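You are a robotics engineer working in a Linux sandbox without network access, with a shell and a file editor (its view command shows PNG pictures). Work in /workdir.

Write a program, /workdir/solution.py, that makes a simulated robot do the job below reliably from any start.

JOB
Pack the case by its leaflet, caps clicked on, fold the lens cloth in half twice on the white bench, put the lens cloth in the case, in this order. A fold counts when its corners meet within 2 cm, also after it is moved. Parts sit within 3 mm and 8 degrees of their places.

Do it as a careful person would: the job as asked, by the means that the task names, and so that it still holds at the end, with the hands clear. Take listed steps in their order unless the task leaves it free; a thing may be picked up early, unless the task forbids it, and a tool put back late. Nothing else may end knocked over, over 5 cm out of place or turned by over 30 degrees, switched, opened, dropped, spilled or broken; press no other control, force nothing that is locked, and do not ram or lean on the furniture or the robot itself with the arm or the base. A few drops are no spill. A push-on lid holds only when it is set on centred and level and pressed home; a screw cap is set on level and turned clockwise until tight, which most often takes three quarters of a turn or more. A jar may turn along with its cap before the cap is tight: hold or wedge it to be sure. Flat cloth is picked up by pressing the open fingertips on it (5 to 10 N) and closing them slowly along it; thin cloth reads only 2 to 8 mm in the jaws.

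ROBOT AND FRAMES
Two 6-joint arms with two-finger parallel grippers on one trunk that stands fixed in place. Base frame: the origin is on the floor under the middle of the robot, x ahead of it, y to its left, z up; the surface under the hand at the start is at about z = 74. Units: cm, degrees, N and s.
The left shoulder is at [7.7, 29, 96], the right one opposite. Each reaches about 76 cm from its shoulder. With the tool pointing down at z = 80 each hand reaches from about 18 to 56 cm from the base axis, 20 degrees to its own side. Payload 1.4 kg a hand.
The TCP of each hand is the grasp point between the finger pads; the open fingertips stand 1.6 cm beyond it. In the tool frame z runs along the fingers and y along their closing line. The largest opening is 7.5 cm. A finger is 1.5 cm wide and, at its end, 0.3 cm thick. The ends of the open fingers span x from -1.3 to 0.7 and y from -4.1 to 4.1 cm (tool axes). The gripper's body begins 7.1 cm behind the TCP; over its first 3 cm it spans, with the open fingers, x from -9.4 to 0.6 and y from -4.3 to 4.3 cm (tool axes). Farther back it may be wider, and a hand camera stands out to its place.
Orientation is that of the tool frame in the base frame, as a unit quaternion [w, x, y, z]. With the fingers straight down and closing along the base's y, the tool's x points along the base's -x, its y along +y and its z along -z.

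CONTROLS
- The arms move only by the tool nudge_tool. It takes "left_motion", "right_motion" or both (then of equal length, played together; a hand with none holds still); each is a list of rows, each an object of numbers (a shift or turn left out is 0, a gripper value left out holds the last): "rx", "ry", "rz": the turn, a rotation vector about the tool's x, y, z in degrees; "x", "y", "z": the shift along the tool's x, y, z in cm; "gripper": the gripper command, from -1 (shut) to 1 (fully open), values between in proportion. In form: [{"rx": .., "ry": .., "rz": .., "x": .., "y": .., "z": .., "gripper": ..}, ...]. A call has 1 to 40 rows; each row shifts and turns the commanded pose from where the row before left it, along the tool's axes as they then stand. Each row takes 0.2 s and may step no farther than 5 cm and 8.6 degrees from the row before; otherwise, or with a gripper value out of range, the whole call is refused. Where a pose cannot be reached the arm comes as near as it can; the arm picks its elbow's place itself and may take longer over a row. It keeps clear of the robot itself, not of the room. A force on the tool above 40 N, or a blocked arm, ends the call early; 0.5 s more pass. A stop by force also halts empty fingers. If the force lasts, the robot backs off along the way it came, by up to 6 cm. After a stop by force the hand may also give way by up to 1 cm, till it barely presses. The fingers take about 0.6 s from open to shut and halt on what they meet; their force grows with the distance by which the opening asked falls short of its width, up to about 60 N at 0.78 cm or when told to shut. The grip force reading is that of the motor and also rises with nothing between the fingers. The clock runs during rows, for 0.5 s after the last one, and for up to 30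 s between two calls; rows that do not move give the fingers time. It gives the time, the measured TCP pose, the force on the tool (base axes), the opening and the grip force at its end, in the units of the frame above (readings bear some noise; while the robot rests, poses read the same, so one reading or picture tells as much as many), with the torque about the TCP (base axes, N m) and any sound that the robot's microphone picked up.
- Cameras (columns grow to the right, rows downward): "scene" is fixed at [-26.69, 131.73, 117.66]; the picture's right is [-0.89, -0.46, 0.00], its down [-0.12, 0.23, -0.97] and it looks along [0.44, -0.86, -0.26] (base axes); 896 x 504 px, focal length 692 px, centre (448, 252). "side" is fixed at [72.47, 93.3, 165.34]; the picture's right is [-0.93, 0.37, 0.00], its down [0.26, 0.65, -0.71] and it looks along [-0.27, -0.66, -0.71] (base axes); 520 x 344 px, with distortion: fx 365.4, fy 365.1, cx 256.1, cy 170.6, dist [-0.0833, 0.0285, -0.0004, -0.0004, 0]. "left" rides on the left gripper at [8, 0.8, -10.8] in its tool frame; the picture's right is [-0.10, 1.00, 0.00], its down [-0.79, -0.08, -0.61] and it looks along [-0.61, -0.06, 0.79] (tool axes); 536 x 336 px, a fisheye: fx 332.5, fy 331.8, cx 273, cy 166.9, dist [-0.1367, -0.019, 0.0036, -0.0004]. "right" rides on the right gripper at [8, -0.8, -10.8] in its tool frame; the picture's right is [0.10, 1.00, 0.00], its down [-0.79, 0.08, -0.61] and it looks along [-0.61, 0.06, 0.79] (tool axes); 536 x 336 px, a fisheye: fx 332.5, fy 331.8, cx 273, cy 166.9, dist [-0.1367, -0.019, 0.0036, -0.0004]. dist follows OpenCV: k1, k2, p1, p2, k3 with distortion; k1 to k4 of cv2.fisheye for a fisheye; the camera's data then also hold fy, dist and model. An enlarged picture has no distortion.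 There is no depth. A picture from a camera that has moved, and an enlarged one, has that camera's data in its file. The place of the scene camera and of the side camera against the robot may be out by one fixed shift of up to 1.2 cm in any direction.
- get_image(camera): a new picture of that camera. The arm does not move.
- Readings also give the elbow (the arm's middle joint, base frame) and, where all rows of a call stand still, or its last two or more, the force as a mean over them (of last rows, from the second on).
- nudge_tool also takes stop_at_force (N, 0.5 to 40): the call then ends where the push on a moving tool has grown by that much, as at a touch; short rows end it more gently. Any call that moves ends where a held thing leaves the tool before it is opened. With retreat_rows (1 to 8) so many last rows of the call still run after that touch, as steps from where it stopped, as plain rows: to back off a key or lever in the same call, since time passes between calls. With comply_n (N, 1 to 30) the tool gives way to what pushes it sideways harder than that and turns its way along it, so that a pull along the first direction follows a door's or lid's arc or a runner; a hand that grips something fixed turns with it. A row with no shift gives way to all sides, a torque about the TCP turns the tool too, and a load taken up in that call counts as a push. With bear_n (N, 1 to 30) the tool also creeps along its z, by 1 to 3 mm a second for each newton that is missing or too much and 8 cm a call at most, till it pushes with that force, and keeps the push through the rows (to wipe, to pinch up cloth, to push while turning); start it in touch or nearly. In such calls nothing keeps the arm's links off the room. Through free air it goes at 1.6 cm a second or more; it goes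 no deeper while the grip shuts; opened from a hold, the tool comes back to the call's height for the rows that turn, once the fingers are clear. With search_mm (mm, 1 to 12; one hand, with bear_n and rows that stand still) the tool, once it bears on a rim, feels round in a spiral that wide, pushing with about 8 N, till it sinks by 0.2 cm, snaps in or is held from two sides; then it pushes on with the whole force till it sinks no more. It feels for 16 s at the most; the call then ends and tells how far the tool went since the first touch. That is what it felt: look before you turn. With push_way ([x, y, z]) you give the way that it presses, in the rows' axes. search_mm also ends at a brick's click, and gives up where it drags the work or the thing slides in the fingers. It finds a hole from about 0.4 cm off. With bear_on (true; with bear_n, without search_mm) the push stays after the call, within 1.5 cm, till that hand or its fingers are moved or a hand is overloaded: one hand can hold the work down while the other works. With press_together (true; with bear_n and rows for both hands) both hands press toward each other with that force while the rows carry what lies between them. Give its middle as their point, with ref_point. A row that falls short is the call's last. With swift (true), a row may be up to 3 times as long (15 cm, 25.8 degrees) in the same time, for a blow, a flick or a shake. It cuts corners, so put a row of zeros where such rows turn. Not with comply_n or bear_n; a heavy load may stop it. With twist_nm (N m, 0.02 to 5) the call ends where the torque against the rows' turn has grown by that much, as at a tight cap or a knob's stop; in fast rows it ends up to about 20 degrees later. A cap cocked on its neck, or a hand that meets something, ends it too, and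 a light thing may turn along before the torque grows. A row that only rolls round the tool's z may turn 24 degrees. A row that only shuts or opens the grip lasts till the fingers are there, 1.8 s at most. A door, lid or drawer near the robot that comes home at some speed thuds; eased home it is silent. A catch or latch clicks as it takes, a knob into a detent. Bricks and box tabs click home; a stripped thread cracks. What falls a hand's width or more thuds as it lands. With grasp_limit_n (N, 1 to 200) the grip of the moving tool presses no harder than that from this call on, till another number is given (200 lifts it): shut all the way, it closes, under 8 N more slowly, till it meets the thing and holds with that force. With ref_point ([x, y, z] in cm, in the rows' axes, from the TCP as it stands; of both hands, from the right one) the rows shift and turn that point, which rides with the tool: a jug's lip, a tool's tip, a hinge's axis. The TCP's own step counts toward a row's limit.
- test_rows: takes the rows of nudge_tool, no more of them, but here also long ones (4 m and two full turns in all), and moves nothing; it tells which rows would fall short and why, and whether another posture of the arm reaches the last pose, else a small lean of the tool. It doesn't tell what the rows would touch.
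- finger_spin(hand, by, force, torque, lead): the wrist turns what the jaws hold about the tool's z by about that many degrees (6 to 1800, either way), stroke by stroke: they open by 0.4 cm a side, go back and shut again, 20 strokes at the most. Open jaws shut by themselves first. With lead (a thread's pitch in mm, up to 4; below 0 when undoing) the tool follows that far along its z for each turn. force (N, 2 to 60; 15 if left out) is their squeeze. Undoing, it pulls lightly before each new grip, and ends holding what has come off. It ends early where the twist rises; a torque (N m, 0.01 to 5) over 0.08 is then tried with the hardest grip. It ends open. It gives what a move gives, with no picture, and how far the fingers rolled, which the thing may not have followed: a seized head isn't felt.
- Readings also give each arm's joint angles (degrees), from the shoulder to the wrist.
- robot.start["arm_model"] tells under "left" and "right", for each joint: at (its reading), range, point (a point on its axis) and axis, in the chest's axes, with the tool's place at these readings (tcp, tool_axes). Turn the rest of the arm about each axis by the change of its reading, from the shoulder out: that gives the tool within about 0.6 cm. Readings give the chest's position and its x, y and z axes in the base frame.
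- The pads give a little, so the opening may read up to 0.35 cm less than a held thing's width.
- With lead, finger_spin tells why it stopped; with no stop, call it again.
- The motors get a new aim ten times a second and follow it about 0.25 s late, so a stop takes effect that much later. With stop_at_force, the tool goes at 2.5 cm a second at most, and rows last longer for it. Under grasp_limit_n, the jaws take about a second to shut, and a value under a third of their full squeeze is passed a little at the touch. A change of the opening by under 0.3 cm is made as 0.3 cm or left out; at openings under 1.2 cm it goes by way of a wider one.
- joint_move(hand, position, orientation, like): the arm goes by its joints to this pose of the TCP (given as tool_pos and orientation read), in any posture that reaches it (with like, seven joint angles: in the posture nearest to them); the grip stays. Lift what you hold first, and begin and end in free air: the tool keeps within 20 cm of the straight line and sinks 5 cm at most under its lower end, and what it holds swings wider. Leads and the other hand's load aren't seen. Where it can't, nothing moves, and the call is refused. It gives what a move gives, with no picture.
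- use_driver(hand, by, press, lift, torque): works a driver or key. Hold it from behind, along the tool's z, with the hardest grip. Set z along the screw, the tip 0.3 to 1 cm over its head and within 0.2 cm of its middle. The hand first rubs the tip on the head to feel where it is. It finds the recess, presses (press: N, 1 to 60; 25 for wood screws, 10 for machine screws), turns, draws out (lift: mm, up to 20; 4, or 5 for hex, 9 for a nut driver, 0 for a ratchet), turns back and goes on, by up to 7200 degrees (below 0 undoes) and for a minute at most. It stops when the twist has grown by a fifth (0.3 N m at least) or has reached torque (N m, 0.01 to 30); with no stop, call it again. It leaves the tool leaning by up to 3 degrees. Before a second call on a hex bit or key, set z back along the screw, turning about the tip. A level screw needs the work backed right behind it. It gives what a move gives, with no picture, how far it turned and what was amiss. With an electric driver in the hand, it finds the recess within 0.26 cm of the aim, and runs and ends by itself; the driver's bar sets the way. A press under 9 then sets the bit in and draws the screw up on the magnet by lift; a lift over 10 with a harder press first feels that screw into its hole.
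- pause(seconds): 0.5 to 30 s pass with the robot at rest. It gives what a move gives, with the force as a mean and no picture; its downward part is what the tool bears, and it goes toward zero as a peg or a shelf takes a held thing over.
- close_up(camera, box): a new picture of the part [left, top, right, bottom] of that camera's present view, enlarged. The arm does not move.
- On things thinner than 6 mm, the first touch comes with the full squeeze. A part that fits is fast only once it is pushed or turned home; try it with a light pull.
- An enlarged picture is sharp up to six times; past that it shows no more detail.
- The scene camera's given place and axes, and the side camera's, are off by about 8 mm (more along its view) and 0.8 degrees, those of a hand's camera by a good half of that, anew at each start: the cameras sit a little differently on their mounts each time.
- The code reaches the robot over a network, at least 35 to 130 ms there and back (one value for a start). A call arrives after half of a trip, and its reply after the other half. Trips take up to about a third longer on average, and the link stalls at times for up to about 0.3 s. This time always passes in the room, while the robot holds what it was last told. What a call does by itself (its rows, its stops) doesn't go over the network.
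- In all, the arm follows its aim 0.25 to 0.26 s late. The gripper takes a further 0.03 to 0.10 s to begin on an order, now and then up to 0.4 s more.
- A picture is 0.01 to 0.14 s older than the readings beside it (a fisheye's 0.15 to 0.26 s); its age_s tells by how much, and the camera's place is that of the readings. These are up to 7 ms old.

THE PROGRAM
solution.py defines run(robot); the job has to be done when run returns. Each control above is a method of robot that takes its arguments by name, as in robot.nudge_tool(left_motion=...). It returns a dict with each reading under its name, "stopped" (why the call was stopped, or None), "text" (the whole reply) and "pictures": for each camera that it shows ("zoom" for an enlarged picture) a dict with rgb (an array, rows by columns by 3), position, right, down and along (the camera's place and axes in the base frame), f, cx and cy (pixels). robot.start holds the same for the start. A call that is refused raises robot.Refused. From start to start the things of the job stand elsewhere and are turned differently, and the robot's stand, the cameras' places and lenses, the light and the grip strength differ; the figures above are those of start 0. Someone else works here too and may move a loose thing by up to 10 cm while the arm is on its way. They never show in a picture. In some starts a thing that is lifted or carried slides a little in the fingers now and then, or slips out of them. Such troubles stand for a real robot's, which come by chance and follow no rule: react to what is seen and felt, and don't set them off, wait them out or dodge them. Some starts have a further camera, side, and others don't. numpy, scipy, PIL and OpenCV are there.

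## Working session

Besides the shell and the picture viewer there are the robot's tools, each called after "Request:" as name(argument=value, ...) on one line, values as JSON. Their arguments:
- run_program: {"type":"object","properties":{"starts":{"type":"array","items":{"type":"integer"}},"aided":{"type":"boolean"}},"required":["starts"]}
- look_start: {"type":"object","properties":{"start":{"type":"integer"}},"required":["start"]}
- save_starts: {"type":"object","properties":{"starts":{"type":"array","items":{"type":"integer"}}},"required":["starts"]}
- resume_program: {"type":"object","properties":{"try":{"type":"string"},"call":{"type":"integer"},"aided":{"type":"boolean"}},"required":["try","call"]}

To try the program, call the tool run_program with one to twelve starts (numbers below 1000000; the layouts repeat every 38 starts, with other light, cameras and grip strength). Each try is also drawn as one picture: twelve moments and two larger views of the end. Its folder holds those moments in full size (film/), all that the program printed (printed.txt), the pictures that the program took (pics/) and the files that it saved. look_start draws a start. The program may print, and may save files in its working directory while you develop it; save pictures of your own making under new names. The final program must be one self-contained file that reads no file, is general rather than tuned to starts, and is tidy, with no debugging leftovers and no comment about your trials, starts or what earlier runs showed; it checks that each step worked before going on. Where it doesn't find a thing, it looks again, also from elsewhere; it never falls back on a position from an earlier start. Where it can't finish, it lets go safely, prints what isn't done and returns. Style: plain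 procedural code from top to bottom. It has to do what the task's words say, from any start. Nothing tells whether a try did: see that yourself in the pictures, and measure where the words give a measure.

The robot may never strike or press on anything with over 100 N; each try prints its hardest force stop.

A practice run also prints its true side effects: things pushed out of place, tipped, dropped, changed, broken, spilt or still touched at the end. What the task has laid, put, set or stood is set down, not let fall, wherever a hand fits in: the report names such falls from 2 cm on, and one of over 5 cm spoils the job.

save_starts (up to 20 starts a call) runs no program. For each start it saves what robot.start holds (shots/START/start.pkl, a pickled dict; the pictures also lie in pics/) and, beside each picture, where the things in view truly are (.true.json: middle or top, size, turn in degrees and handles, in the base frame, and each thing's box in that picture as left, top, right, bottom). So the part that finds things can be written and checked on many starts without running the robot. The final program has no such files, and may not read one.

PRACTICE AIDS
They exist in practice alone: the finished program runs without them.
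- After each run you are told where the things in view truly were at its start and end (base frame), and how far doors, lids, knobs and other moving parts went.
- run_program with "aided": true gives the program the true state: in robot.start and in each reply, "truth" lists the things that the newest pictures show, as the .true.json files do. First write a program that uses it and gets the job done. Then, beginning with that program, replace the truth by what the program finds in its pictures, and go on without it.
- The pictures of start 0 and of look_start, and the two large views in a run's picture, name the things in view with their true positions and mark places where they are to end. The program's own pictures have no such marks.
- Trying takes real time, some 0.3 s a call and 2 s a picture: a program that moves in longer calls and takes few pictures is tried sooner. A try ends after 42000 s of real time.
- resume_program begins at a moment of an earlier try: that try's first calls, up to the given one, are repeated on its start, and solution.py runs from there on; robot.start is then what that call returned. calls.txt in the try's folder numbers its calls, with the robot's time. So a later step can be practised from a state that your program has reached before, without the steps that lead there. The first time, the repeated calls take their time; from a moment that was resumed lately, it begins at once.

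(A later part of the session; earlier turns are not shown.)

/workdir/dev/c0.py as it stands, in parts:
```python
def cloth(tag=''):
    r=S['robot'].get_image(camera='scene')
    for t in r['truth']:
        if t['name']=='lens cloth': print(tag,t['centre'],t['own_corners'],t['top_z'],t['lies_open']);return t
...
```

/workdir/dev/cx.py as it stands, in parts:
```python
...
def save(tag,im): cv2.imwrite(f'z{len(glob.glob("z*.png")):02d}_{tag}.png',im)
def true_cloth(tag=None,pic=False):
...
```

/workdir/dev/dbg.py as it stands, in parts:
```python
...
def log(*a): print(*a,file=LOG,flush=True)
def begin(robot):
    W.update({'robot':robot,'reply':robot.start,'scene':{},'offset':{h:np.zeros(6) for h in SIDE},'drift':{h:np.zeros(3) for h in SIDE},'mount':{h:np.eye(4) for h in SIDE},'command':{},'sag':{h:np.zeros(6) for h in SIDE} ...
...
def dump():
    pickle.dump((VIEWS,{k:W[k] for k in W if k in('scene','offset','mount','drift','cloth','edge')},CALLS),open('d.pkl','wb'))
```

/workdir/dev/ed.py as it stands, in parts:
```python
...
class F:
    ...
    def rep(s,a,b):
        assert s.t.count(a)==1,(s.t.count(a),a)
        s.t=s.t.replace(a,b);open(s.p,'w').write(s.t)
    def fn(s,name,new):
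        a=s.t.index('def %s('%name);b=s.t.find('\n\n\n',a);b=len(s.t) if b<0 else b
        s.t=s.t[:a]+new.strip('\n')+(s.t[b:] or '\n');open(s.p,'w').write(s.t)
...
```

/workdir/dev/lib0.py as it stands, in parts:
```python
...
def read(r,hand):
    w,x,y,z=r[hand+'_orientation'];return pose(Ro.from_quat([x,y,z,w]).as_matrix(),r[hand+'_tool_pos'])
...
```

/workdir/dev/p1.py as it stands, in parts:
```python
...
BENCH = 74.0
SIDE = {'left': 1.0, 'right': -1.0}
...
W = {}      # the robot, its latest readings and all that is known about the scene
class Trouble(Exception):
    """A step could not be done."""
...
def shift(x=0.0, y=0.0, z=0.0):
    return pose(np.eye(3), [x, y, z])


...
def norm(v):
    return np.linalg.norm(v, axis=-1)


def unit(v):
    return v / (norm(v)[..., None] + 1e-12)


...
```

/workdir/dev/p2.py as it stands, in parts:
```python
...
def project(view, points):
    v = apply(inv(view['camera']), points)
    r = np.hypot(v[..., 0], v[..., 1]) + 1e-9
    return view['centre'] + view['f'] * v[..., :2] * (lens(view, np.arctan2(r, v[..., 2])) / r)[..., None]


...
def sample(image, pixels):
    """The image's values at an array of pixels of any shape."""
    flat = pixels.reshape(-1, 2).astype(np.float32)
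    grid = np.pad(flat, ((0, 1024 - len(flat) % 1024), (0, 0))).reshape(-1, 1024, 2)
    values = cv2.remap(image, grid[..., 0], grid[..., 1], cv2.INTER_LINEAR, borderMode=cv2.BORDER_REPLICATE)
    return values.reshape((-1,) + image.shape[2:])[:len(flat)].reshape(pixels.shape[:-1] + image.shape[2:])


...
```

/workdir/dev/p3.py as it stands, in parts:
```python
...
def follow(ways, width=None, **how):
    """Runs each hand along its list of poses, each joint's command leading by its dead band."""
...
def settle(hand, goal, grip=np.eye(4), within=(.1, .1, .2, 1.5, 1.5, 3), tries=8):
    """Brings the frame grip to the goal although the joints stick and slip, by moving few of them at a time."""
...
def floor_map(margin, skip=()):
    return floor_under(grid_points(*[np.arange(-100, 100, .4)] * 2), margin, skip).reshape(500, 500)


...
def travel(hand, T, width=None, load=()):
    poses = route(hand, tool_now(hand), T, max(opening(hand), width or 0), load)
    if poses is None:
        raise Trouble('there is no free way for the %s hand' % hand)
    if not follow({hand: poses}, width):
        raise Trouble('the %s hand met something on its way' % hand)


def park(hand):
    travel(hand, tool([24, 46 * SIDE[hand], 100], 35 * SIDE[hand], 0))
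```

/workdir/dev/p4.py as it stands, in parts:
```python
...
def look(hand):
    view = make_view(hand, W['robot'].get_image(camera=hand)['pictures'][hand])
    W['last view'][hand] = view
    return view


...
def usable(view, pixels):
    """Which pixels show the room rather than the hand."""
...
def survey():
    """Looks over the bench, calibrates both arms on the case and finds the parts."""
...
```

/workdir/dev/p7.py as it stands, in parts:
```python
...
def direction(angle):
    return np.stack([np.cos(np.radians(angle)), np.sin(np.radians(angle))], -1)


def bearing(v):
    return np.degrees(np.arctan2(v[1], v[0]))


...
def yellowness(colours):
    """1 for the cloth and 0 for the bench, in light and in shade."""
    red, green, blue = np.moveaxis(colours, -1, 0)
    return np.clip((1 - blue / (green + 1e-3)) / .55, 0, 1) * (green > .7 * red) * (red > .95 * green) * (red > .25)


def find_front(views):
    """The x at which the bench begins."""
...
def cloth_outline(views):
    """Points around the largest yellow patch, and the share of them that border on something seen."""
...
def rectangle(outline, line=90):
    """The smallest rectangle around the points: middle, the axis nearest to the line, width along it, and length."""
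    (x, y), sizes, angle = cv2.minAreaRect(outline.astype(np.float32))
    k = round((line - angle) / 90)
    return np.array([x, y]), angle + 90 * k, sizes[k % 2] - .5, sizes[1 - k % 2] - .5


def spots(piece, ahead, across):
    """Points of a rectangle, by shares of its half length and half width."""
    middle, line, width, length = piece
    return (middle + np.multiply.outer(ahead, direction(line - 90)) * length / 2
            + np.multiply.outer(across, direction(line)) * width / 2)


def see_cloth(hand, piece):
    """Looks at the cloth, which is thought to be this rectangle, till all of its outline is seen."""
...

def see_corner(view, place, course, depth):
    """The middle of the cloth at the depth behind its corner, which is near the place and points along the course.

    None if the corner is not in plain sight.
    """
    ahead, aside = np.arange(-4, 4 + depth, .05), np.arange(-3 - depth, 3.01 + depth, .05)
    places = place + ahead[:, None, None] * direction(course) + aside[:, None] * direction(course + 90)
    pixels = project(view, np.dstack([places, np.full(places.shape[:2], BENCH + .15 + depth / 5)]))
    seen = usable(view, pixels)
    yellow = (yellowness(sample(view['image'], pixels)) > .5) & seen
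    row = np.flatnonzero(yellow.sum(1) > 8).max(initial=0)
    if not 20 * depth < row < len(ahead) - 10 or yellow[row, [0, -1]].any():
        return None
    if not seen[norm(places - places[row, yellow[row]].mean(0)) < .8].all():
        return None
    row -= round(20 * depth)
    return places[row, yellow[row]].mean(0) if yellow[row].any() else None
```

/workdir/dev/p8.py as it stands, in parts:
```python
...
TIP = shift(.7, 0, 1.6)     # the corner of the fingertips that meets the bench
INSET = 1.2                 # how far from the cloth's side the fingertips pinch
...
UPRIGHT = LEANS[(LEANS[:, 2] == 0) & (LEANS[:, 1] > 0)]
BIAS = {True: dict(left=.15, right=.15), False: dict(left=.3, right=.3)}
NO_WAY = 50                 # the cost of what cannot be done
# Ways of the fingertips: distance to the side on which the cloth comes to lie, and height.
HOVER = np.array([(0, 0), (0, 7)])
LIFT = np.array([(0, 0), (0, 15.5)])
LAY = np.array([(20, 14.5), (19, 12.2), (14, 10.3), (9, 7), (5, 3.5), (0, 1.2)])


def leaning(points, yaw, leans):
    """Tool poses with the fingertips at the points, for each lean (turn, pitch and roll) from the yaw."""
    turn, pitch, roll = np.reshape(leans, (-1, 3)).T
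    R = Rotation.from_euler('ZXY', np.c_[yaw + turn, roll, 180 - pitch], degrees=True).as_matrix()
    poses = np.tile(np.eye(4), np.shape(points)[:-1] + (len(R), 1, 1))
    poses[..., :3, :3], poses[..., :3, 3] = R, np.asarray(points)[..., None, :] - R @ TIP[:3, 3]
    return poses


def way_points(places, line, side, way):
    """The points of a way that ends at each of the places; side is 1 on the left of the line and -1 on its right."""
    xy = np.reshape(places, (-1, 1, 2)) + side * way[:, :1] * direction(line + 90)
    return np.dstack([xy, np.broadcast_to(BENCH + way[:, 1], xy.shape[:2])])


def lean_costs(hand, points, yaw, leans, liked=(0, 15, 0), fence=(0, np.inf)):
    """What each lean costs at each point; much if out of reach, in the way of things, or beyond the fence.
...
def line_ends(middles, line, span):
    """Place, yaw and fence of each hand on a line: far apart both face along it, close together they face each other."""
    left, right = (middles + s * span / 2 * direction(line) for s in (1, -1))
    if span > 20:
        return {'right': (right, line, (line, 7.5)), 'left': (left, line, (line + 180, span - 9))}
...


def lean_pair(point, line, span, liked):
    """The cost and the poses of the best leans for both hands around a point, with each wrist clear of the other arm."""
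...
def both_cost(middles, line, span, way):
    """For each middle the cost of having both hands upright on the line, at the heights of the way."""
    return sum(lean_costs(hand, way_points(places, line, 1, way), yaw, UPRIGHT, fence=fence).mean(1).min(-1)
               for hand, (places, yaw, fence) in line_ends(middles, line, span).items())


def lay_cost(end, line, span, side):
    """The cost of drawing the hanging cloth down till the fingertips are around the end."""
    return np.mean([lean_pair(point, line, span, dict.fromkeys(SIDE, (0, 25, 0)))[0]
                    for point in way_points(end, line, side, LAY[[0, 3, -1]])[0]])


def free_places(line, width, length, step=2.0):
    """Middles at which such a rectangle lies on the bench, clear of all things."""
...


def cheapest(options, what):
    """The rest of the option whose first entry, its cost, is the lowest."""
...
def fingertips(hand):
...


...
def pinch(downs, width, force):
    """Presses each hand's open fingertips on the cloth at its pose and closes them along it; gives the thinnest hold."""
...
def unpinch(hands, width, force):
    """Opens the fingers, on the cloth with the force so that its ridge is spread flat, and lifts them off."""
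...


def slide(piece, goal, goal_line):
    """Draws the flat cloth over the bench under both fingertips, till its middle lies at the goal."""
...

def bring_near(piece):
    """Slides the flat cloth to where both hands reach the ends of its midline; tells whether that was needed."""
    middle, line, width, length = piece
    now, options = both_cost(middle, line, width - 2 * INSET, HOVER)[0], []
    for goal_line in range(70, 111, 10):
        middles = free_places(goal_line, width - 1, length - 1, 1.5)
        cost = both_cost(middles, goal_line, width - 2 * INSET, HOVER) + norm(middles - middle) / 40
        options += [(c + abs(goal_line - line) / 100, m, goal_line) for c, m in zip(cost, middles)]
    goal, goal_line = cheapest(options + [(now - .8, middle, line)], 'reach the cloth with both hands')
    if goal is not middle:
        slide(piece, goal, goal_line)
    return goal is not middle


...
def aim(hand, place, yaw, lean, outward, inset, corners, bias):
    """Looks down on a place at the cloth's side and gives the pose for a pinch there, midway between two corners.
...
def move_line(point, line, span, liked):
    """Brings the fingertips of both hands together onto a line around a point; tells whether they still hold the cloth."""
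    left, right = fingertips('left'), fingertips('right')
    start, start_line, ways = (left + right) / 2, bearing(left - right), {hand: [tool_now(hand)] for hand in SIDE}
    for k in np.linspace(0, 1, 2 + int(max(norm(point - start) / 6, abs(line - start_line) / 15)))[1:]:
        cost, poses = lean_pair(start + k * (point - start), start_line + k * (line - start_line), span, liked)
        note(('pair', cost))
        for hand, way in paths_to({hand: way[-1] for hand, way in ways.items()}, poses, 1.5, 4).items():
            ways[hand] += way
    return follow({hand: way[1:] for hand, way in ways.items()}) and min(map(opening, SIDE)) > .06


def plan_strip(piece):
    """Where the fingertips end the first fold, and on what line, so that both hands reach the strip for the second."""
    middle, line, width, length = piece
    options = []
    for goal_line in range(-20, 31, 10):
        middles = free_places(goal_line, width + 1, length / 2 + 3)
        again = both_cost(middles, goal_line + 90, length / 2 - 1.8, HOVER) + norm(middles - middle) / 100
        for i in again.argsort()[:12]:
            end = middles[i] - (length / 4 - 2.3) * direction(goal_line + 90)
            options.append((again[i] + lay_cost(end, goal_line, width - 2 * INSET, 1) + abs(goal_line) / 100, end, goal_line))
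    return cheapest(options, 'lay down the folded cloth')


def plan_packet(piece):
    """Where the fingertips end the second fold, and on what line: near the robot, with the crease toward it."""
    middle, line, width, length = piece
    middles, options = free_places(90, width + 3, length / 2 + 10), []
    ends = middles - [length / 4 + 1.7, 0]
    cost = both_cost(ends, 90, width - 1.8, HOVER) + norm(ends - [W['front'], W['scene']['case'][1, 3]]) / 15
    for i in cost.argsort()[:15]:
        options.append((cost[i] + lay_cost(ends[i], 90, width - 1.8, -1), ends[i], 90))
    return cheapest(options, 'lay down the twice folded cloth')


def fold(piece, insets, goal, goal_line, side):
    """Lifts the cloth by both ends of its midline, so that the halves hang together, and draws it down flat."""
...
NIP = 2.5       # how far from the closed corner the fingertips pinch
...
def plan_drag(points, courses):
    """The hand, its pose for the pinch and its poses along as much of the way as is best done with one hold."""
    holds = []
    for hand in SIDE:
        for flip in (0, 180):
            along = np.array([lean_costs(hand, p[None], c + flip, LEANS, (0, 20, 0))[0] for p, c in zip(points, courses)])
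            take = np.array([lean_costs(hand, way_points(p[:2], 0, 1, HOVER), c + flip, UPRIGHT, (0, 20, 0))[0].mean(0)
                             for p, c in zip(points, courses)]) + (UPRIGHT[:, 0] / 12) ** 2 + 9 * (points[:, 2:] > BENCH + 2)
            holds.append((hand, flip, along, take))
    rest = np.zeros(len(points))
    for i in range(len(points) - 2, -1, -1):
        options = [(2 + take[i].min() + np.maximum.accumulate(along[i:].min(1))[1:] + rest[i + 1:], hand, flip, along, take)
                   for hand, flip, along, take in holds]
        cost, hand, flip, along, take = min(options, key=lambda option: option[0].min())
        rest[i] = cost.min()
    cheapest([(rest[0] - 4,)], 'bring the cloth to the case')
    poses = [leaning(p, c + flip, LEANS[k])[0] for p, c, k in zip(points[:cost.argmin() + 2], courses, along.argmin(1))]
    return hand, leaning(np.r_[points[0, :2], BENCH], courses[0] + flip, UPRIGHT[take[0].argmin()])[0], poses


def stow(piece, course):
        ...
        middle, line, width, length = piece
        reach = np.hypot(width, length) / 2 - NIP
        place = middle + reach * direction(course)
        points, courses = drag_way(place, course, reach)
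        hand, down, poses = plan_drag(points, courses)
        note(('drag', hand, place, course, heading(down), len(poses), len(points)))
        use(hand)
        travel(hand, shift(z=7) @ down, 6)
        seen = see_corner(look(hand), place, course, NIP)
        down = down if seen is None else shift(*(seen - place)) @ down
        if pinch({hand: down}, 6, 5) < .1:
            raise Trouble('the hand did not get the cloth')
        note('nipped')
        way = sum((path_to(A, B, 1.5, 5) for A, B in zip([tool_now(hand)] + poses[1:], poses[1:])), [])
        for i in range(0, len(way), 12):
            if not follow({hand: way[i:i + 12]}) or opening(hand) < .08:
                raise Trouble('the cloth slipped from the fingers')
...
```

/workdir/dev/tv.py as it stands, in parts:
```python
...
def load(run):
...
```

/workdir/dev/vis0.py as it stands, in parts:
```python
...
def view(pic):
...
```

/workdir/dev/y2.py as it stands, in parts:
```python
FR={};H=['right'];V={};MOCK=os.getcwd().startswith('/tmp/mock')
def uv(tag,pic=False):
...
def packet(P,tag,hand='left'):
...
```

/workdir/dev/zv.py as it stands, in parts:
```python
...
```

```bash
cd /workdir; cat dev/tv.py; python3 - <<'E'
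import pickle,glob,numpy as np
for p in sorted(glob.glob('shots/*/start.pkl'))[::4]:
    s=pickle.load(open(p,'rb'));c=s['pictures']['scene'];print(p.split('/')[1],np.round(c['position']),np.round(c['along'],2),round(c['f']),'side' in s['pictures'] and np.round(s['pictures']['side']['position']))
E
grep -E '^flat|^pinched' runs/045_start{14,11,5,4,30}/log.txt | cut -c1-170
```

```text
"""rectified views: python3 dev/tv.py run cx,cy half n0:n1 [z]"""
import sys,os,pickle;os.chdir('/workdir')
exec(''.join(open(f'dev/p{i}.py').read() for i in range(1,9)))
np.set_printoptions(precision=2,suppress=True,linewidth=200)
def load(run):
    VS,S,C=pickle.load(open(f'runs/{run}/d.pkl','rb'));W.update(S)
    for v in VS: v['image']=cv2.imdecode(v['image'],1).astype(np.float32)/np.float32(v['white'])
    return VS,C
def rect_view(v,c,half,z=74.2,s=10):
    xs=c[0]+np.arange(half[0],-half[0],-1/s);ys=c[1]+np.arange(half[1],-half[1],-1/s);P=grid_points(xs,ys,z);px=project(v,P)
    im=(sample(v['image'],px)*in_picture(v,px)[:,None]).reshape(len(xs),len(ys),3);im=np.ascontiguousarray((im[...,::-1]*200).clip(0,255).astype(np.uint8))
    def at(p): return (int((c[1]+half[1]-p[1])*s),int((c[0]+half[0]-p[0])*s))
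    for k in range(-40,80,5):
        cv2.line(im,at((k,c[1]+half[1])),at((k,c[1]+half[1]-.6)),(0,0,255));cv2.line(im,at((c[0]+half[0],k)),at((c[0]+half[0]-.6,k)),(0,0,255))
    cv2.drawMarker(im,at((v['tool']@TIP)[:2,3]),(255,0,0),0,10);cv2.putText(im,f"{v['hand']} {v['n']}",(4,22),0,.45,(0,0,255))
    return im
if __name__=='__main__':
    ims=[]
    for a in sys.argv[1:]:
        run,c,ns=a.split(':');VS,C=load(run);c=np.array(eval(c));n0,n1=eval(ns)
        for v in VS:
            if n0<=v['n']<=n1 and v['dist'] is not None: ims.append(rect_view(v,c,(18,12)));print(v['n'],v['hand'],v['camera'][:3,3],(v['tool']@TIP)[:3,3])
    cv2.imwrite('v/a.png',np.hstack(ims))
0 [-27. 132. 118.] [ 0.44 -0.86 -0.26] 692 [ 72.  93. 165.]
12 [  -0. -101.  109.] [ 0.6   0.77 -0.23] 692 [ 63.  80. 180.]
16 [  15. -115.  126.] [ 0.36  0.83 -0.42] 635 [ 82.  85. 158.]
2 [   4. -106.  113.] [ 0.44  0.86 -0.27] 632 [ 24. -96. 206.]
23 [ -5. 103. 121.] [ 0.34 -0.84 -0.42] 615 [ 16. -92. 151.]
27 [  -1. -129.  135.] [ 0.46  0.82 -0.35] 692 [ 15.  99. 157.]
30 [   7. -118.  113.] [ 0.43  0.86 -0.26] 615 [ -14. -124.  172.]
34 [ -4.  96. 122.] [ 0.36 -0.83 -0.43] 602 [ 86.  86. 163.]
4 [ -5. -96. 136.] [ 0.53  0.68 -0.5 ] 692 [ 80.  93. 155.]
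8 [-14. 142. 127.] [ 0.34 -0.88 -0.33] 692 [ 16. -51. 186.]
runs/045_start14/log.txt:flat [[37.1, 39.0, 74.1], [35.5, 11.0, 74.1], [63.7, 8.8, 74.1], [65.4, 36.9, 74.1]] open 1.0 top 74.2 gaps [28.4 28.  28.3 28.2]
runs/045_start14/log.txt:pinched      u [ 11.7  11.7 -10.7 -12.7] v [ 15.1 -12.9 -15.2  12.9] z [0.1 0.1 0.1 0.1] max [24.5 22.5] w 0.19 0.17 73
runs/045_start14/log.txt:pinched      u [ 13.1 -11.4 -13.2  11.6] v [-2.   0.4  1.3  0.4] z [0.1 0.2 0.1 0.2] max [2.8 2. ] w 0.17 0.17 112
runs/045_start11/log.txt:flat [[39.4, 37.3, 74.1], [34.4, 9.7, 74.1], [62.2, 4.1, 74.1], [67.3, 31.7, 74.1]] open 1.0 top 74.2 gaps [28.5 28.  28.4 28.1]
runs/045_start11/log.txt:pinched      u [  2.5  17.6  -2.6 -17.5] v [ 18.7  -5.1 -18.7   5.2] z [0.1 0.1 0.1 0.1] max [24.1 24.3] w 0.19 0.19 52
runs/045_start11/log.txt:pinched      u [ 12.8 -10.9 -12.7  10.6] v [ 3.4 -3.4 -4.2  4.4] z [0.1 0.1 0.1 0.1] max [2.4 2. ] w 0.19 0.15 85
runs/045_start5/log.txt:flat [[27.0, 37.6, 74.1], [28.3, 9.5, 74.1], [56.6, 10.3, 74.1], [55.4, 38.4, 74.1]] open 1.0 top 74.1 gaps [28.4 28.1 28.3 28.1]
runs/045_start5/log.txt:pinched      u [ 10.4  14.3 -10.6 -14.1] v [ 15.8 -12.2 -15.8  12.2] z [0.1 0.1 0.1 0.1] max [24.8 25.1] w 0.18 0.17 75
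runs/045_start5/log.txt:pinched      u [ 12.4 -12.2 -12.5  12.1] v [ 2.1 -1.7 -1.5  1.2] z [0.2 0.2 0.1 0.1] max [1.  0.4] w 0.19 0.18 116
runs/045_start4/log.txt:flat [[33.2, 40.5, 74.1], [32.8, 12.4, 74.1], [61.1, 11.4, 74.1], [61.6, 39.5, 74.1]] open 1.0 top 74.2 gaps [28.4 28.1 28.3 28.1]
runs/045_start4/log.txt:pinched      u [  6.2  16.7  -6.4 -16.5] v [ 17.8  -8.3 -17.9   8.4] z [0.1 0.1 0.1 0.1] max [24.5 24.9] w 0.16 0.16 60
runs/045_start4/log.txt:pinched      u [ 13.  -11.  -12.6  10.7] v [ 3.  -3.7 -4.   4.7] z [0.1 0.2 0.1 0.1] max [2.9 1.6] w 0.16 0.16 91
runs/045_start30/log.txt:flat [[27.8, 24.5, 74.1], [37.6, -1.7, 74.1], [64.3, 7.4, 74.1], [54.6, 33.8, 74.1]] open 1.0 top 74.2 gaps [28.4 28.  28.2 28.1]
runs/045_start30/log.txt:pinched      u [ 12.3  12.2 -11.8 -12.8] v [ 14.4 -13.7 -14.4  13.7] z [0.1 0.1 0.1 0.1] max [25.1 24. ] w 0.17 0.17 58
runs/045_start30/log.txt:pinched      u [ 12.5 -11.1 -12.7  11.2] v [ 2.4 -4.5 -2.4  4.4] z [0.1 0.2 0.1 0.1] max [2.4 2.6] w 0.17 0.17 91
```

```bash
cd /workdir/dev; cp p8.py p8_v4.py; cp p7.py p7_v4.py; python3 - <<'E'
from ed import F
f=F('p7.py')
f.fn('see_corner','''def see_corner(view, place, course, reach, depth=0):
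    """The middle of the cloth at the depth behind its corner, which points along the course.

    None if no such corner is in plain sight within reach of the place.
    """
    ahead, aside = np.arange(-reach - .5, reach + depth + .5, .05), np.arange(-reach - depth, reach + depth, .05)
    places = place + ahead[:, None, None] * direction(course) + aside[:, None] * direction(course + 90)
    pixels = project(view, np.dstack([places, np.full(places.shape[:2], BENCH + .15 + depth / 5)]))
    seen = usable(view, pixels)
    yellow = (yellowness(sample(view['image'], pixels)) > .5) & seen
    row = np.flatnonzero(yellow.sum(1) > 6).max(initial=0)
    if not 20 * depth < row < len(ahead) - 10 or yellow[row, [0, -1]].any():
        return None
    if not seen[norm(places - places[row, yellow[row]].mean(0)) < .6].all():
        return None
    row -= round(20 * depth)
    return places[row, yellow[row]].mean(0) if yellow[row].any() else None
''')
f=F('p8.py')
s=open('p8.py').read()
a=s.index("BIAS = {");b=s.index("def leaning")
s=s[:a]+'''NO_WAY = 50                 # the cost of what cannot be done
JAWS, FLAP = 3.2, .8        # the opening for a pinch near the cloth's end, and how much cloth stays outside the fingers
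# Ways of the fingertips: distance to the right of their line from where they end, and height.
HOVER = np.array([(0, 0), (0, 6)])
LAY = np.array([(-8, 26.5), (-3, 23), (3, 19), (9, 14), (13, 10)])
BACK = np.array([(9, 9.5), (3, 5.5)])


'''+s[b:]
open('p8.py','w').write(s)
f=F('p8.py')
f.fn('way_points','''def way_points(places, line, way):
    """The points of a way that ends at each of the places."""
    xy = np.reshape(places, (-1, 1, 2)) + way[:, :1] * direction(line - 90)
    return np.dstack([xy, np.broadcast_to(BENCH + way[:, 1], xy.shape[:2])])
''')
f.rep("way_points(places, line, 1, way)","way_points(places, line, way)")
f.rep("way_points(p[:2], 0, 1, HOVER)","way_points(p[:2], 0, HOVER)")
f.fn('lay_cost','''def lay_cost(end, line, span):
    """The cost of laying the hanging cloth down so that the fingertips finish around the end."""
    return np.mean([lean_pair(point, line, span, dict.fromkeys(SIDE, (0, 25, 0)))[0]
                    for point in way_points(end, line, np.r_[LAY[[0, -1]], HOVER[:1]])[0]])


def pinch_cost(middles, line, width, length):
    """The cost of pinching both corners at the near end of a cloth with each of these middles."""
    return both_cost(middles - (length - JAWS - 2 * FLAP) / 2 * direction(line - 90), line, width - 2 * INSET, HOVER)
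''')
f.fn('bring_near','''def bring_near(piece):
    """Slides the flat cloth to where both hands reach its near corners; tells whether that was needed."""
    middle, line, width, length = piece
    now, options = pinch_cost(middle, line, width, length)[0], []
    for goal_line in range(70, 111, 10):
        middles = free_places(goal_line, width - 1, length - 1, 1.5)
        cost = pinch_cost(middles, goal_line, width, length) + norm(middles - middle) / 40
        options += [(c + abs(goal_line - line) / 100, m, goal_line) for c, m in zip(cost, middles)]
    goal, goal_line = cheapest(options + [(now - 1.5, middle, line)], 'reach the cloth with both hands')
    if goal is not middle:
        slide(piece, goal, goal_line)
    return goal is not middle
''')
f.fn('aim','''def aim(hand, corner, line, yaw, lean):
    """Looks down on a corner of the cloth's near end and gives the pose for a pinch beside it."""
    offset = (FLAP + JAWS / 2) * direction(line - 90) - SIDE[hand] * INSET * direction(line)
    for height in (6, 10):
        travel(hand, shift(z=height) @ leaning(np.r_[corner + offset, BENCH], yaw, lean)[0], 1.5)
        seen = see_corner(look(hand), corner, line + 90 - 45 * SIDE[hand], 3)
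        note(('aim', hand, height, seen))
        if seen is not None:
            return leaning(np.r_[seen + offset, BENCH], yaw, lean)[0]
    raise Trouble('the corner of the cloth is not in sight')
''')
f.fn('plan_strip','''def plan_strip(piece):
    """Where the fingertips end the first fold, and on what line, so that both hands reach the strip for the second."""
    middle, line, width, length = piece
    options = []
    for goal_line in range(-20, 31, 10):
        middles = free_places(goal_line, width + 1, length / 2 + 4)
        again = pinch_cost(middles, goal_line + 90, length / 2, width) + norm(middles - middle) / 100
        for i in again.argsort()[:12]:
            end = middles[i] - (length / 4 - JAWS - FLAP) * direction(goal_line - 90)
            options.append((again[i] + lay_cost(end, goal_line, width - 2 * INSET) + abs(goal_line) / 100, end, goal_line))
    return cheapest(options, 'lay down the folded cloth')
''')
f.fn('plan_packet','''def plan_packet(piece):
    """Where the fingertips end the second fold, and on what line: near the robot and the case."""
    middle, line, width, length = piece
    middles, options = free_places(90, width + 3, length / 2 + 8), []
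    ends = middles - [length / 4 - JAWS - FLAP - 1, 0]
    cost = both_cost(ends, 90, width - 2 * INSET, HOVER) + norm(ends - [W['front'], W['scene']['case'][1, 3]]) / 15
    for i in cost.argsort()[:15]:
        options.append((cost[i] + lay_cost(ends[i], 90, width - 2 * INSET), ends[i], 90))
    return cheapest(options, 'lay down the twice folded cloth')
''')
f.fn('fold','''def fold(piece, goal, goal_line):
    """Lifts the cloth by its near corners, lays its free half down and brings the held corners back onto the others."""
    middle, line, width, length = piece
    leans, downs = {}, {}
    park('left')
    centre = spots(piece, (JAWS + 2 * FLAP) / length - 1, 0)
    for hand, (place, yaw, fence) in line_ends(centre, line, width - 2 * INSET).items():
        leans[hand] = UPRIGHT[lean_costs(hand, way_points(place, 0, HOVER), yaw, UPRIGHT, fence=fence)[0].sum(0).argmin()]
        downs[hand] = aim(hand, spots(piece, -1, SIDE[hand]), line, yaw, leans[hand])
    note(('fold', goal, goal_line, *leans.values()))
    if pinch(downs, JAWS, 8) < .08:
        raise Trouble('the hands did not get the cloth')
    note('pinched')
    left, right = fingertips('left'), fingertips('right')
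    span = norm(left - right) - .3
    move_line(np.r_[spots(piece, -.5, 0), BENCH + LAY[0, 1]], bearing(left - right), span, leans)
    note('up')
    for point in way_points(goal, goal_line, LAY)[0]:
        move_line(point, goal_line, span, leans)
        note('lay%d' % (point[2] - BENCH))
    offsets = {hand: (FLAP + JAWS - .5) * direction(goal_line - 90) - SIDE[hand] * INSET * direction(goal_line) for hand in SIDE}
    corners = {hand: place - offsets[hand] for hand, (place, _, _) in line_ends(goal, goal_line, span).items()}
    for way, reach in ((BACK, 5), (HOVER[:1] + [0, 1.2], 1)):
        for hand in SIDE:
            seen = see_corner(look(hand), corners[hand], goal_line + 90 - 45 * SIDE[hand], reach)
            note(('aim', hand, reach, seen))
            corners[hand] = corners[hand] if seen is None else seen
        left, right = (corners[hand] + offsets[hand] for hand in SIDE)
        goal = (left + right) / 2 if width > 20 else left - span / 2 * unit(left - right)
        for point in way_points(goal, bearing(left - right), way)[0]:
            poses = move_line(point, bearing(left - right), span, leans)
        note('back')
    for hand in SIDE:
        settle(hand, poses[hand] @ TIP, TIP, (.15, .15, .25, 4, 4, 6), 4)
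    note('down')
    unpinch(SIDE, 3.5, 0)
    note('rel')
    park('right')
    W['active'] = 'left'
    return goal + (length / 4 - JAWS - FLAP) * direction(goal_line - 90), goal_line + 90, length / 2, width
''')
f.rep('''; tells whether they still hold the cloth."""''','''. Gives their poses."""''')
f.rep('''    return follow({hand: way[1:] for hand, way in ways.items()}) and min(map(opening, SIDE)) > .06''','''    if not follow({hand: way[1:] for hand, way in ways.items()}) or min(map(opening, SIDE)) < .06:
        raise Trouble('the cloth slipped from the fingers')
    return poses''')
f.rep("see_corner(look(hand), place, course, NIP)","see_corner(look(hand), place, course, 3.5, NIP)")
E
cat > x23.py <<'E'
def note(tag):
    if type(tag)==tuple:
        if tag[0]=='aim':
            c=true_cloth();s=tag[3]
            log(*tag[:3],None if s is None else (s-c[norm(c[:,:2]-s).argmin(),:2]))
            if tag[2] in(5,1): v=W['last view'][tag[1]];save(tag[1]+str(tag[2]),(v['image']*v['white']).clip(0,255).astype(np.uint8)[:,60:480,::-1])
        elif tag[0] in('fold','drag','cost') or tag[0]=='pair' and tag[1]>6: log(*tag)
    elif tag in('pinched','lay26','lay10','back','down','rel','nipped','left'):
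        r=uv(tag,tag in('lay26','down'))
        if tag=='down': m=r[:,:2].mean(0);log('   tips',*[(fingertips(h)[:2]-m)@np.c_[FR['u'],FR['v']] for h in SIDE])
def run(robot):
    begin(robot)
    try:
        views=survey();o,whole=cloth_outline(views);W['front']=find_front(views)
        W['floor']=floor_map(1.5);P=rectangle(o)
        for attempt in range(4):
            o,views=see_cloth('left',P);P=rectangle(o)
            if attempt==3 or not bring_near(P): break
        dump();log('FLAT call',len(CALLS),P)
        true_cloth('flat');end,line=plan_strip(P);FR.update(u=direction(line+180),v=direction(line+90))
        Q=packet(fold(P,end,line),'strip');dump();log('STRIP call',len(CALLS),Q)
        FR.update(u=direction(0),v=direction(90),second=1)
        if MOCK: plan_packet(Q);return
        Q=packet(fold(Q,*plan_packet(Q)),'packet');dump();log('PACKET call',len(CALLS),Q)
    except Exception: log(traceback.format_exc());print('FAILED',traceback.format_exc()[-100:])
    dump()
E
./mk.sh p1.py p2.py p3.py p4.py p5.py p6.py p7.py p8.py dbg.py cx.py rx.py y0.py y2.py x23.py; timeout 550 python3 mock.py 23; grep -v settle /tmp/mock/log.txt | cut -c1-150
```

```text
MOCK 23 done 49 calls 154 s sim 35 s real
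cost reach the cloth with both hands -1.4
FLAT call 42 (array([50.65, 27.9 ]), 74.5213623046875, 27.726165771484375, 27.75952911376953)
flat [[40.8, 45.5, 74.1], [33.4, 18.4, 74.1], [60.6, 10.4, 74.1], [68.1, 37.5, 74.1]] open 1.0 top 74.2 gaps [28.4 28.1 28.4 28.1]
cost lay down the folded cloth 1.1
aim right 6 [ 0.21 -0.02]
aim left 6 [ 0.09 -0.23]
fold [44.53 24.55] 30 [ 0. 25.  0.] [ 0. 15.  0.]
pinched      u [ -0.2  19.8   0.2 -19.8] v [ 20.2   0.4 -20.1  -0.4] z [0.1 0.1 0.1 0.1] max [28.4 28.4] w 0.2 0.2 56
lay26        u [ -0.2  19.8   0.2 -19.8] v [ 20.2   0.4 -20.1  -0.4] z [0.1 0.1 0.1 0.1] max [28.4 28.4] w 0.2 0.2 58
lay10        u [ -0.2  19.8   0.2 -19.8] v [ 20.2   0.4 -20.1  -0.4] z [0.1 0.1 0.1 0.1] max [28.4 28.4] w 0.2 0.2 62
aim left 5 None
aim right 5 [0.66 2.21]
back         u [ -0.2  19.8   0.2 -19.8] v [ 20.2   0.4 -20.1  -0.4] z [0.1 0.1 0.1 0.1] max [28.4 28.4] w 0.2 0.2 66
aim left 1 None
aim right 1 None
back         u [ -0.2  19.8   0.2 -19.8] v [ 20.2   0.4 -20.1  -0.4] z [0.1 0.1 0.1 0.1] max [28.4 28.4] w 0.2 0.2 69
down         u [ -0.2  19.8   0.2 -19.8] v [ 20.2   0.4 -20.1  -0.4] z [0.1 0.1 0.1 0.1] max [28.4 28.4] w 0.2 0.2 69
   tips [-8.66  0.31] [18.91 -1.69]
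rel          u [ -0.2  19.8   0.2 -19.8] v [ 20.2   0.4 -20.1  -0.4] z [0.1 0.1 0.1 0.1] max [28.4 28.4] w 3.5 3.5 71
strip rect [50.65 27.83] [74.65 27.63 27.69] 4
STRIP call 80 (array([48.14, 22.27]), 120, 13.879764556884766, 27.726165771484375)
cost lay down the twice folded cloth 2.9
```

Request:
run_program(starts=[23,14,11,5], aided=true)

```text
start 23: the program ran to its end; ended at 112 s after 55 calls; force stops 0; side effects: ck cloth is still touched; picture: runs/046_start23/film.png
truly, at the start (base frame, cm): polish tin middle [35.1, -39.2, 75.6], turned 99.0 degrees; eye loupe middle [44.4, -17.0, 75.8], turned 0.0 degrees; lens brush middle [43.0, -9.6, 77.8], turned -24.0 degrees; dust blower middle [37.4, -20.7, 78.6], turned -95.0 degrees; swab tube middle [32.8, -27.6, 77.5], turned -59.0 degrees; lens cleaner middle [43.8, -31.3, 78.1], turned 73.0 degrees; cleaner cap middle [41.1, 3.3, 75.3], turned -56.0 degrees; swab cap middle [33.9, 7.1, 74.7], turned -25.0 degrees; polish cap middle [33.4, -12.1, 74.6], turned 20.0 degrees; lens cloth middle [51.1, 27.5, 74.0], its own corners [[40.8, 45.5, 74.1], [33.4, 18.4, 74.1], [60.6, 10.4, 74.1], [68.1, 37.5, 74.1]], 100% lying open; white bench top [64.0, 3.5, 74.0], turned -90.0 degrees; case top [58.0, -20.9, 74.5], turned -90.0 degrees; blue case middle [58.0, -14.5, 75.2], turned -90.0 degrees
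truly, at the end (base frame, cm): polish tin middle [35.1, -39.2, 75.6], turned 99.0 degrees; eye loupe middle [44.4, -17.0, 75.8], turned 0.0 degrees; lens brush middle [43.0, -9.6, 77.8], turned -24.0 degrees; dust blower middle [37.4, -20.7, 78.6], turned -95.0 degrees; swab tube middle [32.8, -27.6, 77.5], turned -59.0 degrees; lens cleaner middle [43.8, -31.3, 78.1], turned 73.0 degrees; cleaner cap middle [41.1, 3.3, 75.3], turned -56.0 degrees; swab cap middle [33.9, 7.1, 74.7], turned -25.0 degrees; polish cap middle [33.4, -12.1, 74.6], turned 20.0 degrees; lens cloth middle [50.4, 27.5, 74.1], its own corners [[41.6, 44.9, 74.1], [34.4, 18.7, 74.1], [59.4, 10.2, 74.1], [67.3, 37.3, 74.1]], 99% lying open; white bench top [64.0, 3.5, 74.0], turned -90.0 degrees; case top [58.0, -20.9, 74.5], turned -90.0 degrees; blue case middle [58.0, -14.5, 75.2], turned -90.0 degrees; lamp hood middle [52.5, 83.0, 76.8], turned -90.0 degrees; lamp hood middle [62.5, 83.0, 76.8], turned -90.0 degrees
FAILED aise Trouble('the hands did not get the cloth')
<run_path>.Trouble: the hands did not get the cloth

start 14: the program ran to its end; ended at 123 s after 60 calls; force stops 0; side effects: ck cloth is still touched; picture: runs/046_start14/film.png
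truly, at the start (base frame, cm): polish tin middle [41.4, -38.1, 75.6], turned -83.0 degrees; eye loupe middle [48.7, -14.3, 75.8], turned -99.0 degrees; lens brush middle [47.9, -7.1, 77.8], turned -152.0 degrees; dust blower middle [57.4, -45.2, 78.6], turned 39.0 degrees; swab tube middle [49.5, -30.1, 77.5], turned 164.0 degrees; lens cleaner middle [42.0, -27.0, 78.1], turned -85.0 degrees; cleaner cap middle [38.3, 5.8, 75.3], turned 114.0 degrees; swab cap middle [45.7, 2.6, 74.7], turned -108.0 degrees; polish cap middle [39.2, -13.2, 74.6], turned -110.0 degrees; lens cloth middle [58.0, 28.8, 74.0], its own corners [[45.1, 44.9, 74.1], [41.9, 17.0, 74.1], [70.0, 13.3, 74.1], [73.3, 41.2, 74.1]], 100% lying open; white bench top [69.0, 3.5, 74.0], turned -90.0 degrees; case top [63.0, -20.9, 74.5], turned -90.0 degrees; blue case middle [63.0, -14.5, 75.2], turned -90.0 degrees
truly, at the end (base frame, cm): polish tin middle [41.4, -38.1, 75.6], turned -83.0 degrees; eye loupe middle [48.7, -14.3, 75.8], turned -99.0 degrees; lens brush middle [47.9, -7.1, 77.8], turned -152.0 degrees; dust blower middle [57.4, -45.2, 78.6], turned 39.0 degrees; swab tube middle [49.5, -30.1, 77.5], turned 164.0 degrees; lens cleaner middle [42.0, -27.0, 78.1], turned -85.0 degrees; cleaner cap middle [38.3, 5.8, 75.3], turned 114.0 degrees; swab cap middle [45.7, 2.6, 74.7], turned -108.0 degrees; polish cap middle [39.2, -13.2, 74.6], turned -110.0 degrees; lens cloth middle [57.6, 28.9, 74.0], its own corners [[46.3, 44.5, 74.1], [42.2, 17.3, 74.6], [69.7, 13.5, 74.1], [72.5, 41.6, 74.1]], 100% lying open; white bench top [69.0, 3.5, 74.0], turned -90.0 degrees; case top [63.0, -20.9, 74.5], turned -90.0 degrees; blue case middle [63.0, -14.5, 75.2], turned -90.0 degrees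; lamp hood middle [57.5, 83.0, 76.8], turned -90.0 degrees; spot lens middle [47.5, 86.5, 74.5], turned -90.0 degrees; lamp hood middle [67.5, 83.0, 76.8], turned -90.0 degrees
FAILED aise Trouble('the hands did not get the cloth')
<run_path>.Trouble: the hands did not get the cloth

start 11: the program ran to its end; ended at 116 s after 65 calls; force stops 0; side effects: ck cloth is still touched; picture: runs/046_start11/film.png
truly, at the start (base frame, cm): polish tin middle [38.0, -22.0, 75.6], turned -149.0 degrees; eye loupe middle [39.4, -46.9, 75.8], turned -65.0 degrees; lens brush middle [28.4, -19.5, 77.8], turned 173.0 degrees; dust blower middle [30.0, -39.6, 78.6], turned -156.0 degrees; swab tube middle [38.0, -32.6, 77.5], turned -173.0 degrees; lens cleaner middle [34.2, -14.1, 78.1], turned 105.0 degrees; cleaner cap middle [33.0, -5.1, 75.3], turned 153.0 degrees; swab cap middle [38.8, -6.2, 74.7], turned -56.0 degrees; polish cap middle [29.2, -28.3, 74.6], turned 79.0 degrees; lens cloth middle [51.2, 20.3, 74.0], its own corners [[39.4, 37.3, 74.1], [34.4, 9.7, 74.1], [62.2, 4.1, 74.1], [67.3, 31.7, 74.1]], 100% lying open; white bench top [59.0, -6.5, 74.0], turned -90.0 degrees; case top [53.0, -30.9, 74.5], turned -90.0 degrees; blue case middle [53.0, -24.5, 75.2], turned -90.0 degrees
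truly, at the end (base frame, cm): polish tin middle [38.0, -22.0, 75.6], turned -149.0 degrees; eye loupe middle [39.4, -46.9, 75.8], turned -65.0 degrees; lens brush middle [28.4, -19.5, 77.8], turned 173.0 degrees; dust blower middle [30.0, -39.6, 78.6], turned -156.0 degrees; swab tube middle [38.0, -32.6, 77.5], turned -173.0 degrees; lens cleaner middle [34.2, -14.1, 78.1], turned 105.0 degrees; cleaner cap middle [33.0, -5.1, 75.3], turned 153.0 degrees; swab cap middle [38.8, -6.2, 74.7], turned -56.0 degrees; polish cap middle [29.2, -28.3, 74.6], turned 79.0 degrees; lens cloth middle [50.4, 20.1, 74.1], its own corners [[40.0, 37.3, 74.3], [35.1, 10.7, 74.1], [60.7, 3.7, 74.1], [66.3, 31.3, 74.1]], 98% lying open; white bench top [59.0, -6.5, 74.0], turned -90.0 degrees; case top [53.0, -30.9, 74.5], turned -90.0 degrees; blue case middle [53.0, -24.5, 75.2], turned -90.0 degrees; lamp hood middle [47.5, 73.0, 76.8], turned -90.0 degrees; lamp hood middle [57.5, 73.0, 76.8], turned -90.0 degrees; spot lens middle [37.5, 76.5, 74.5], turned -90.0 degrees
FAILED aise Trouble('the hands did not get the cloth')
<run_path>.Trouble: the hands did not get the cloth

start 5: the program ran to its end; ended at 227 s after 132 calls; force stops 0; side effects: ck cloth is still touched; picture: runs/046_start5/film.png
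truly, at the start (base frame, cm): polish tin middle [38.4, -30.8, 75.6], turned 38.0 degrees; eye loupe middle [37.1, -14.2, 75.8], turned -1.0 degrees; lens brush middle [30.1, -13.9, 77.8], turned -83.0 degrees; dust blower middle [44.8, -44.4, 78.6], turned 178.0 degrees; swab tube middle [28.4, -23.6, 77.5], turned 72.0 degrees; lens cleaner middle [37.7, -4.5, 78.1], turned 145.0 degrees; cleaner cap middle [31.8, 7.7, 75.3], turned 27.0 degrees; swab cap middle [33.0, 2.2, 74.7], turned 22.0 degrees; polish cap middle [36.9, -22.5, 74.6], turned -29.0 degrees; lens cloth middle [47.9, 27.9, 74.0], its own corners [[32.5, 41.6, 74.1], [34.2, 13.5, 74.1], [62.5, 14.7, 74.1], [60.8, 42.8, 74.1]], 100% lying open; white bench top [59.0, 3.5, 74.0], turned -90.0 degrees; case top [53.0, -20.9, 74.5], turned -90.0 degrees; blue case middle [53.0, -14.5, 75.2], turned -90.0 degrees
truly, at the end (base frame, cm): polish tin middle [38.4, -30.8, 75.6], turned 38.0 degrees; eye loupe middle [37.1, -14.2, 75.8], turned -1.0 degrees; lens brush middle [30.1, -13.9, 77.8], turned -83.0 degrees; dust blower middle [44.8, -44.4, 78.6], turned 178.0 degrees; swab tube middle [28.4, -23.6, 77.5], turned 72.0 degrees; lens cleaner middle [37.7, -4.5, 78.1], turned 145.0 degrees; cleaner cap middle [31.8, 7.7, 75.3], turned 27.0 degrees; swab cap middle [33.0, 2.2, 74.7], turned 22.0 degrees; polish cap middle [36.9, -22.5, 74.6], turned -29.0 degrees; lens cloth middle [44.7, 17.2, 74.3], its own corners [[54.4, 27.7, 74.1], [31.4, 13.0, 74.1], [29.7, 15.7, 74.1], [53.1, 30.7, 74.2]], 52% lying open; white bench top [59.0, 3.5, 74.0], turned -90.0 degrees; case top [53.0, -20.9, 74.5], turned -90.0 degrees; blue case middle [53.0, -14.5, 75.2], turned -90.0 degrees; leaflet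 middle [76.2, -0.9, 87.3], turned -96.0 degrees
FAILED aise Trouble('the hands did not get the cloth')
<run_path>.Trouble: the hands did not get the cloth
```

```bash
cd /workdir; grep -v -e settle -e '   fit' runs/046_start5/log.txt | cut -c1-150 | head -32; for s in 23 14 11; do grep -E '^(aim|fold)' runs/046_start$s/log.txt; done; python3 - <<'E'
import pickle
for s in (23,14,11,5):
    C=pickle.load(open(f'runs/046_start{s}/d.pkl','rb'))[2];print(s,[(c['left_width'],c['right_width']) for c in C[-4:] if c])
E
python3 dev/zv.py 230 046_start5
```

```text
cost reach the cloth with both hands -1.5
FLAT call 42 (array([47.87, 28.73]), 91.1691392660141, 28.570476531982422, 27.820632934570312)
flat [[32.5, 41.6, 74.1], [34.2, 13.5, 74.1], [62.5, 14.7, 74.1], [60.8, 42.8, 74.1]] open 1.0 top 74.2 gaps [28.3 28.2 28.3 28.2]
cost lay down the folded cloth 1.0
aim right 6 [0.09 0.56]
aim left 6 [0.09 0.37]
fold [45.02 20.56] 30 [ 0. 25.  0.] [ 0. 15.  0.]
   ! 56 stopped in row 5 (left hand): the held thing left the tool; the commanded pose is now the measured one stopped in row 5 (left hand): the held 
pinched      u [  4.1  17.6  -4.1 -17.6] v [ 18.4  -5.8 -18.7   6.1] z [0.  0.1 0.1 0.1] max [25.  25.2] w 0.14 0.17 63
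lay26        u [-13.5  13.3  14.1 -13.9] v [-0.1  1.   0.1 -1. ] z [27.1 24.8  1.5  1.7] max [25.4 23.3] w 0.13 0.17 65
lay10        u [-14.   13.3  14.4 -13.7] v [-9.7 -8.8  9.   9.5] z [10.6  8.8  0.1  0.2] max [21.8 19.9] w 0.13 0.17 69
aim left 5 [-0.58 -0.29]
aim right 5 None
back         u [-14.   13.3  14.4 -13.7] v [-2.6 -4.7  3.2  4.1] z [6.  4.1 0.1 0.2] max [8.9 8.9] w 0.13 0.17 73
aim left 1 [-0.35 -0.  ]
aim right 1 None
back         u [-13.8  13.7  14.1 -14. ] v [-1.2 -2.9  1.6  2.6] z [1.4 0.2 0.1 0.2] max [4.  4.6] w 0.13 0.17 76
down         u [-13.9  13.7  14.2 -14. ] v [-1.1 -3.   1.6  2.5] z [1.7 0.2 0.1 0.2] max [4.  4.6] w 0.13 0.17 79
   tips [-12.43  -0.89] [12.39 -3.82]
rel          u [-13.9  13.4  14.3 -13.8] v [-1.4 -1.9  1.1  2.2] z [0.1 0.2 0.1 0.2] max [3.6 3.2] w 3.34 3.58 81
strip rect [45.56 20.36] [120.96  14.89  28.18] 4
STRIP call 90 (array([45.56, 20.36]), 120.96375465393066, 14.891997337341309, 28.183137893676758)
cost lay down the twice folded cloth 2.6
aim right 6 [ 4.85 -9.29]
aim left 6 [-0.09  0.71]
fold [44.45 14.  ] 90 [ 0. 25.  0.] [ 0. 25.  0.]
Traceback (most recent call last):
  File "solution.py", line 1807, in run
    Q=packet(fold(Q,*plan_packet(Q)),'packet');dump();log('PACKET call',len(CALLS),Q)
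             ~~~~^^^^^^^^^^^^^^^^^^^
  File "solution.py", line 1570, in fold
    raise Trouble('the hands did not get the cloth')
aim right 6 [-0.   -0.18]
aim left 6 [-0.9  -0.68]
fold [45.7  24.68] 30 [ 0. 25.  0.] [ 0. 15.  0.]
aim right 6 [0.56 0.28]
aim left 6 [-0.01 -0.16]
fold [51.71 22.85] 20 [ 0. 35.  0.] [ 0. 15.  0.]
aim right 6 [0.83 1.3 ]
aim left 6 [0.89 0.41]
fold [47.44 18.7 ] 30 [ 0. 25.  0.] [ 0. 15.  0.]
23 [(3.23, 3.17), (0.0, 0.17), (0.0, 0.17), (0.0, 0.17)]
14 [(2.09, 2.02), (0.12, 0.0), (0.14, 0.0), (0.09, 0.0)]
11 [(1.74, 1.74), (0.0, 0.15), (0.0, 0.15), (0.0, 0.15)]
5 [(3.16, 3.18), (0.0, 0.17), (0.0, 0.17), (0.0, 0.17)]
```

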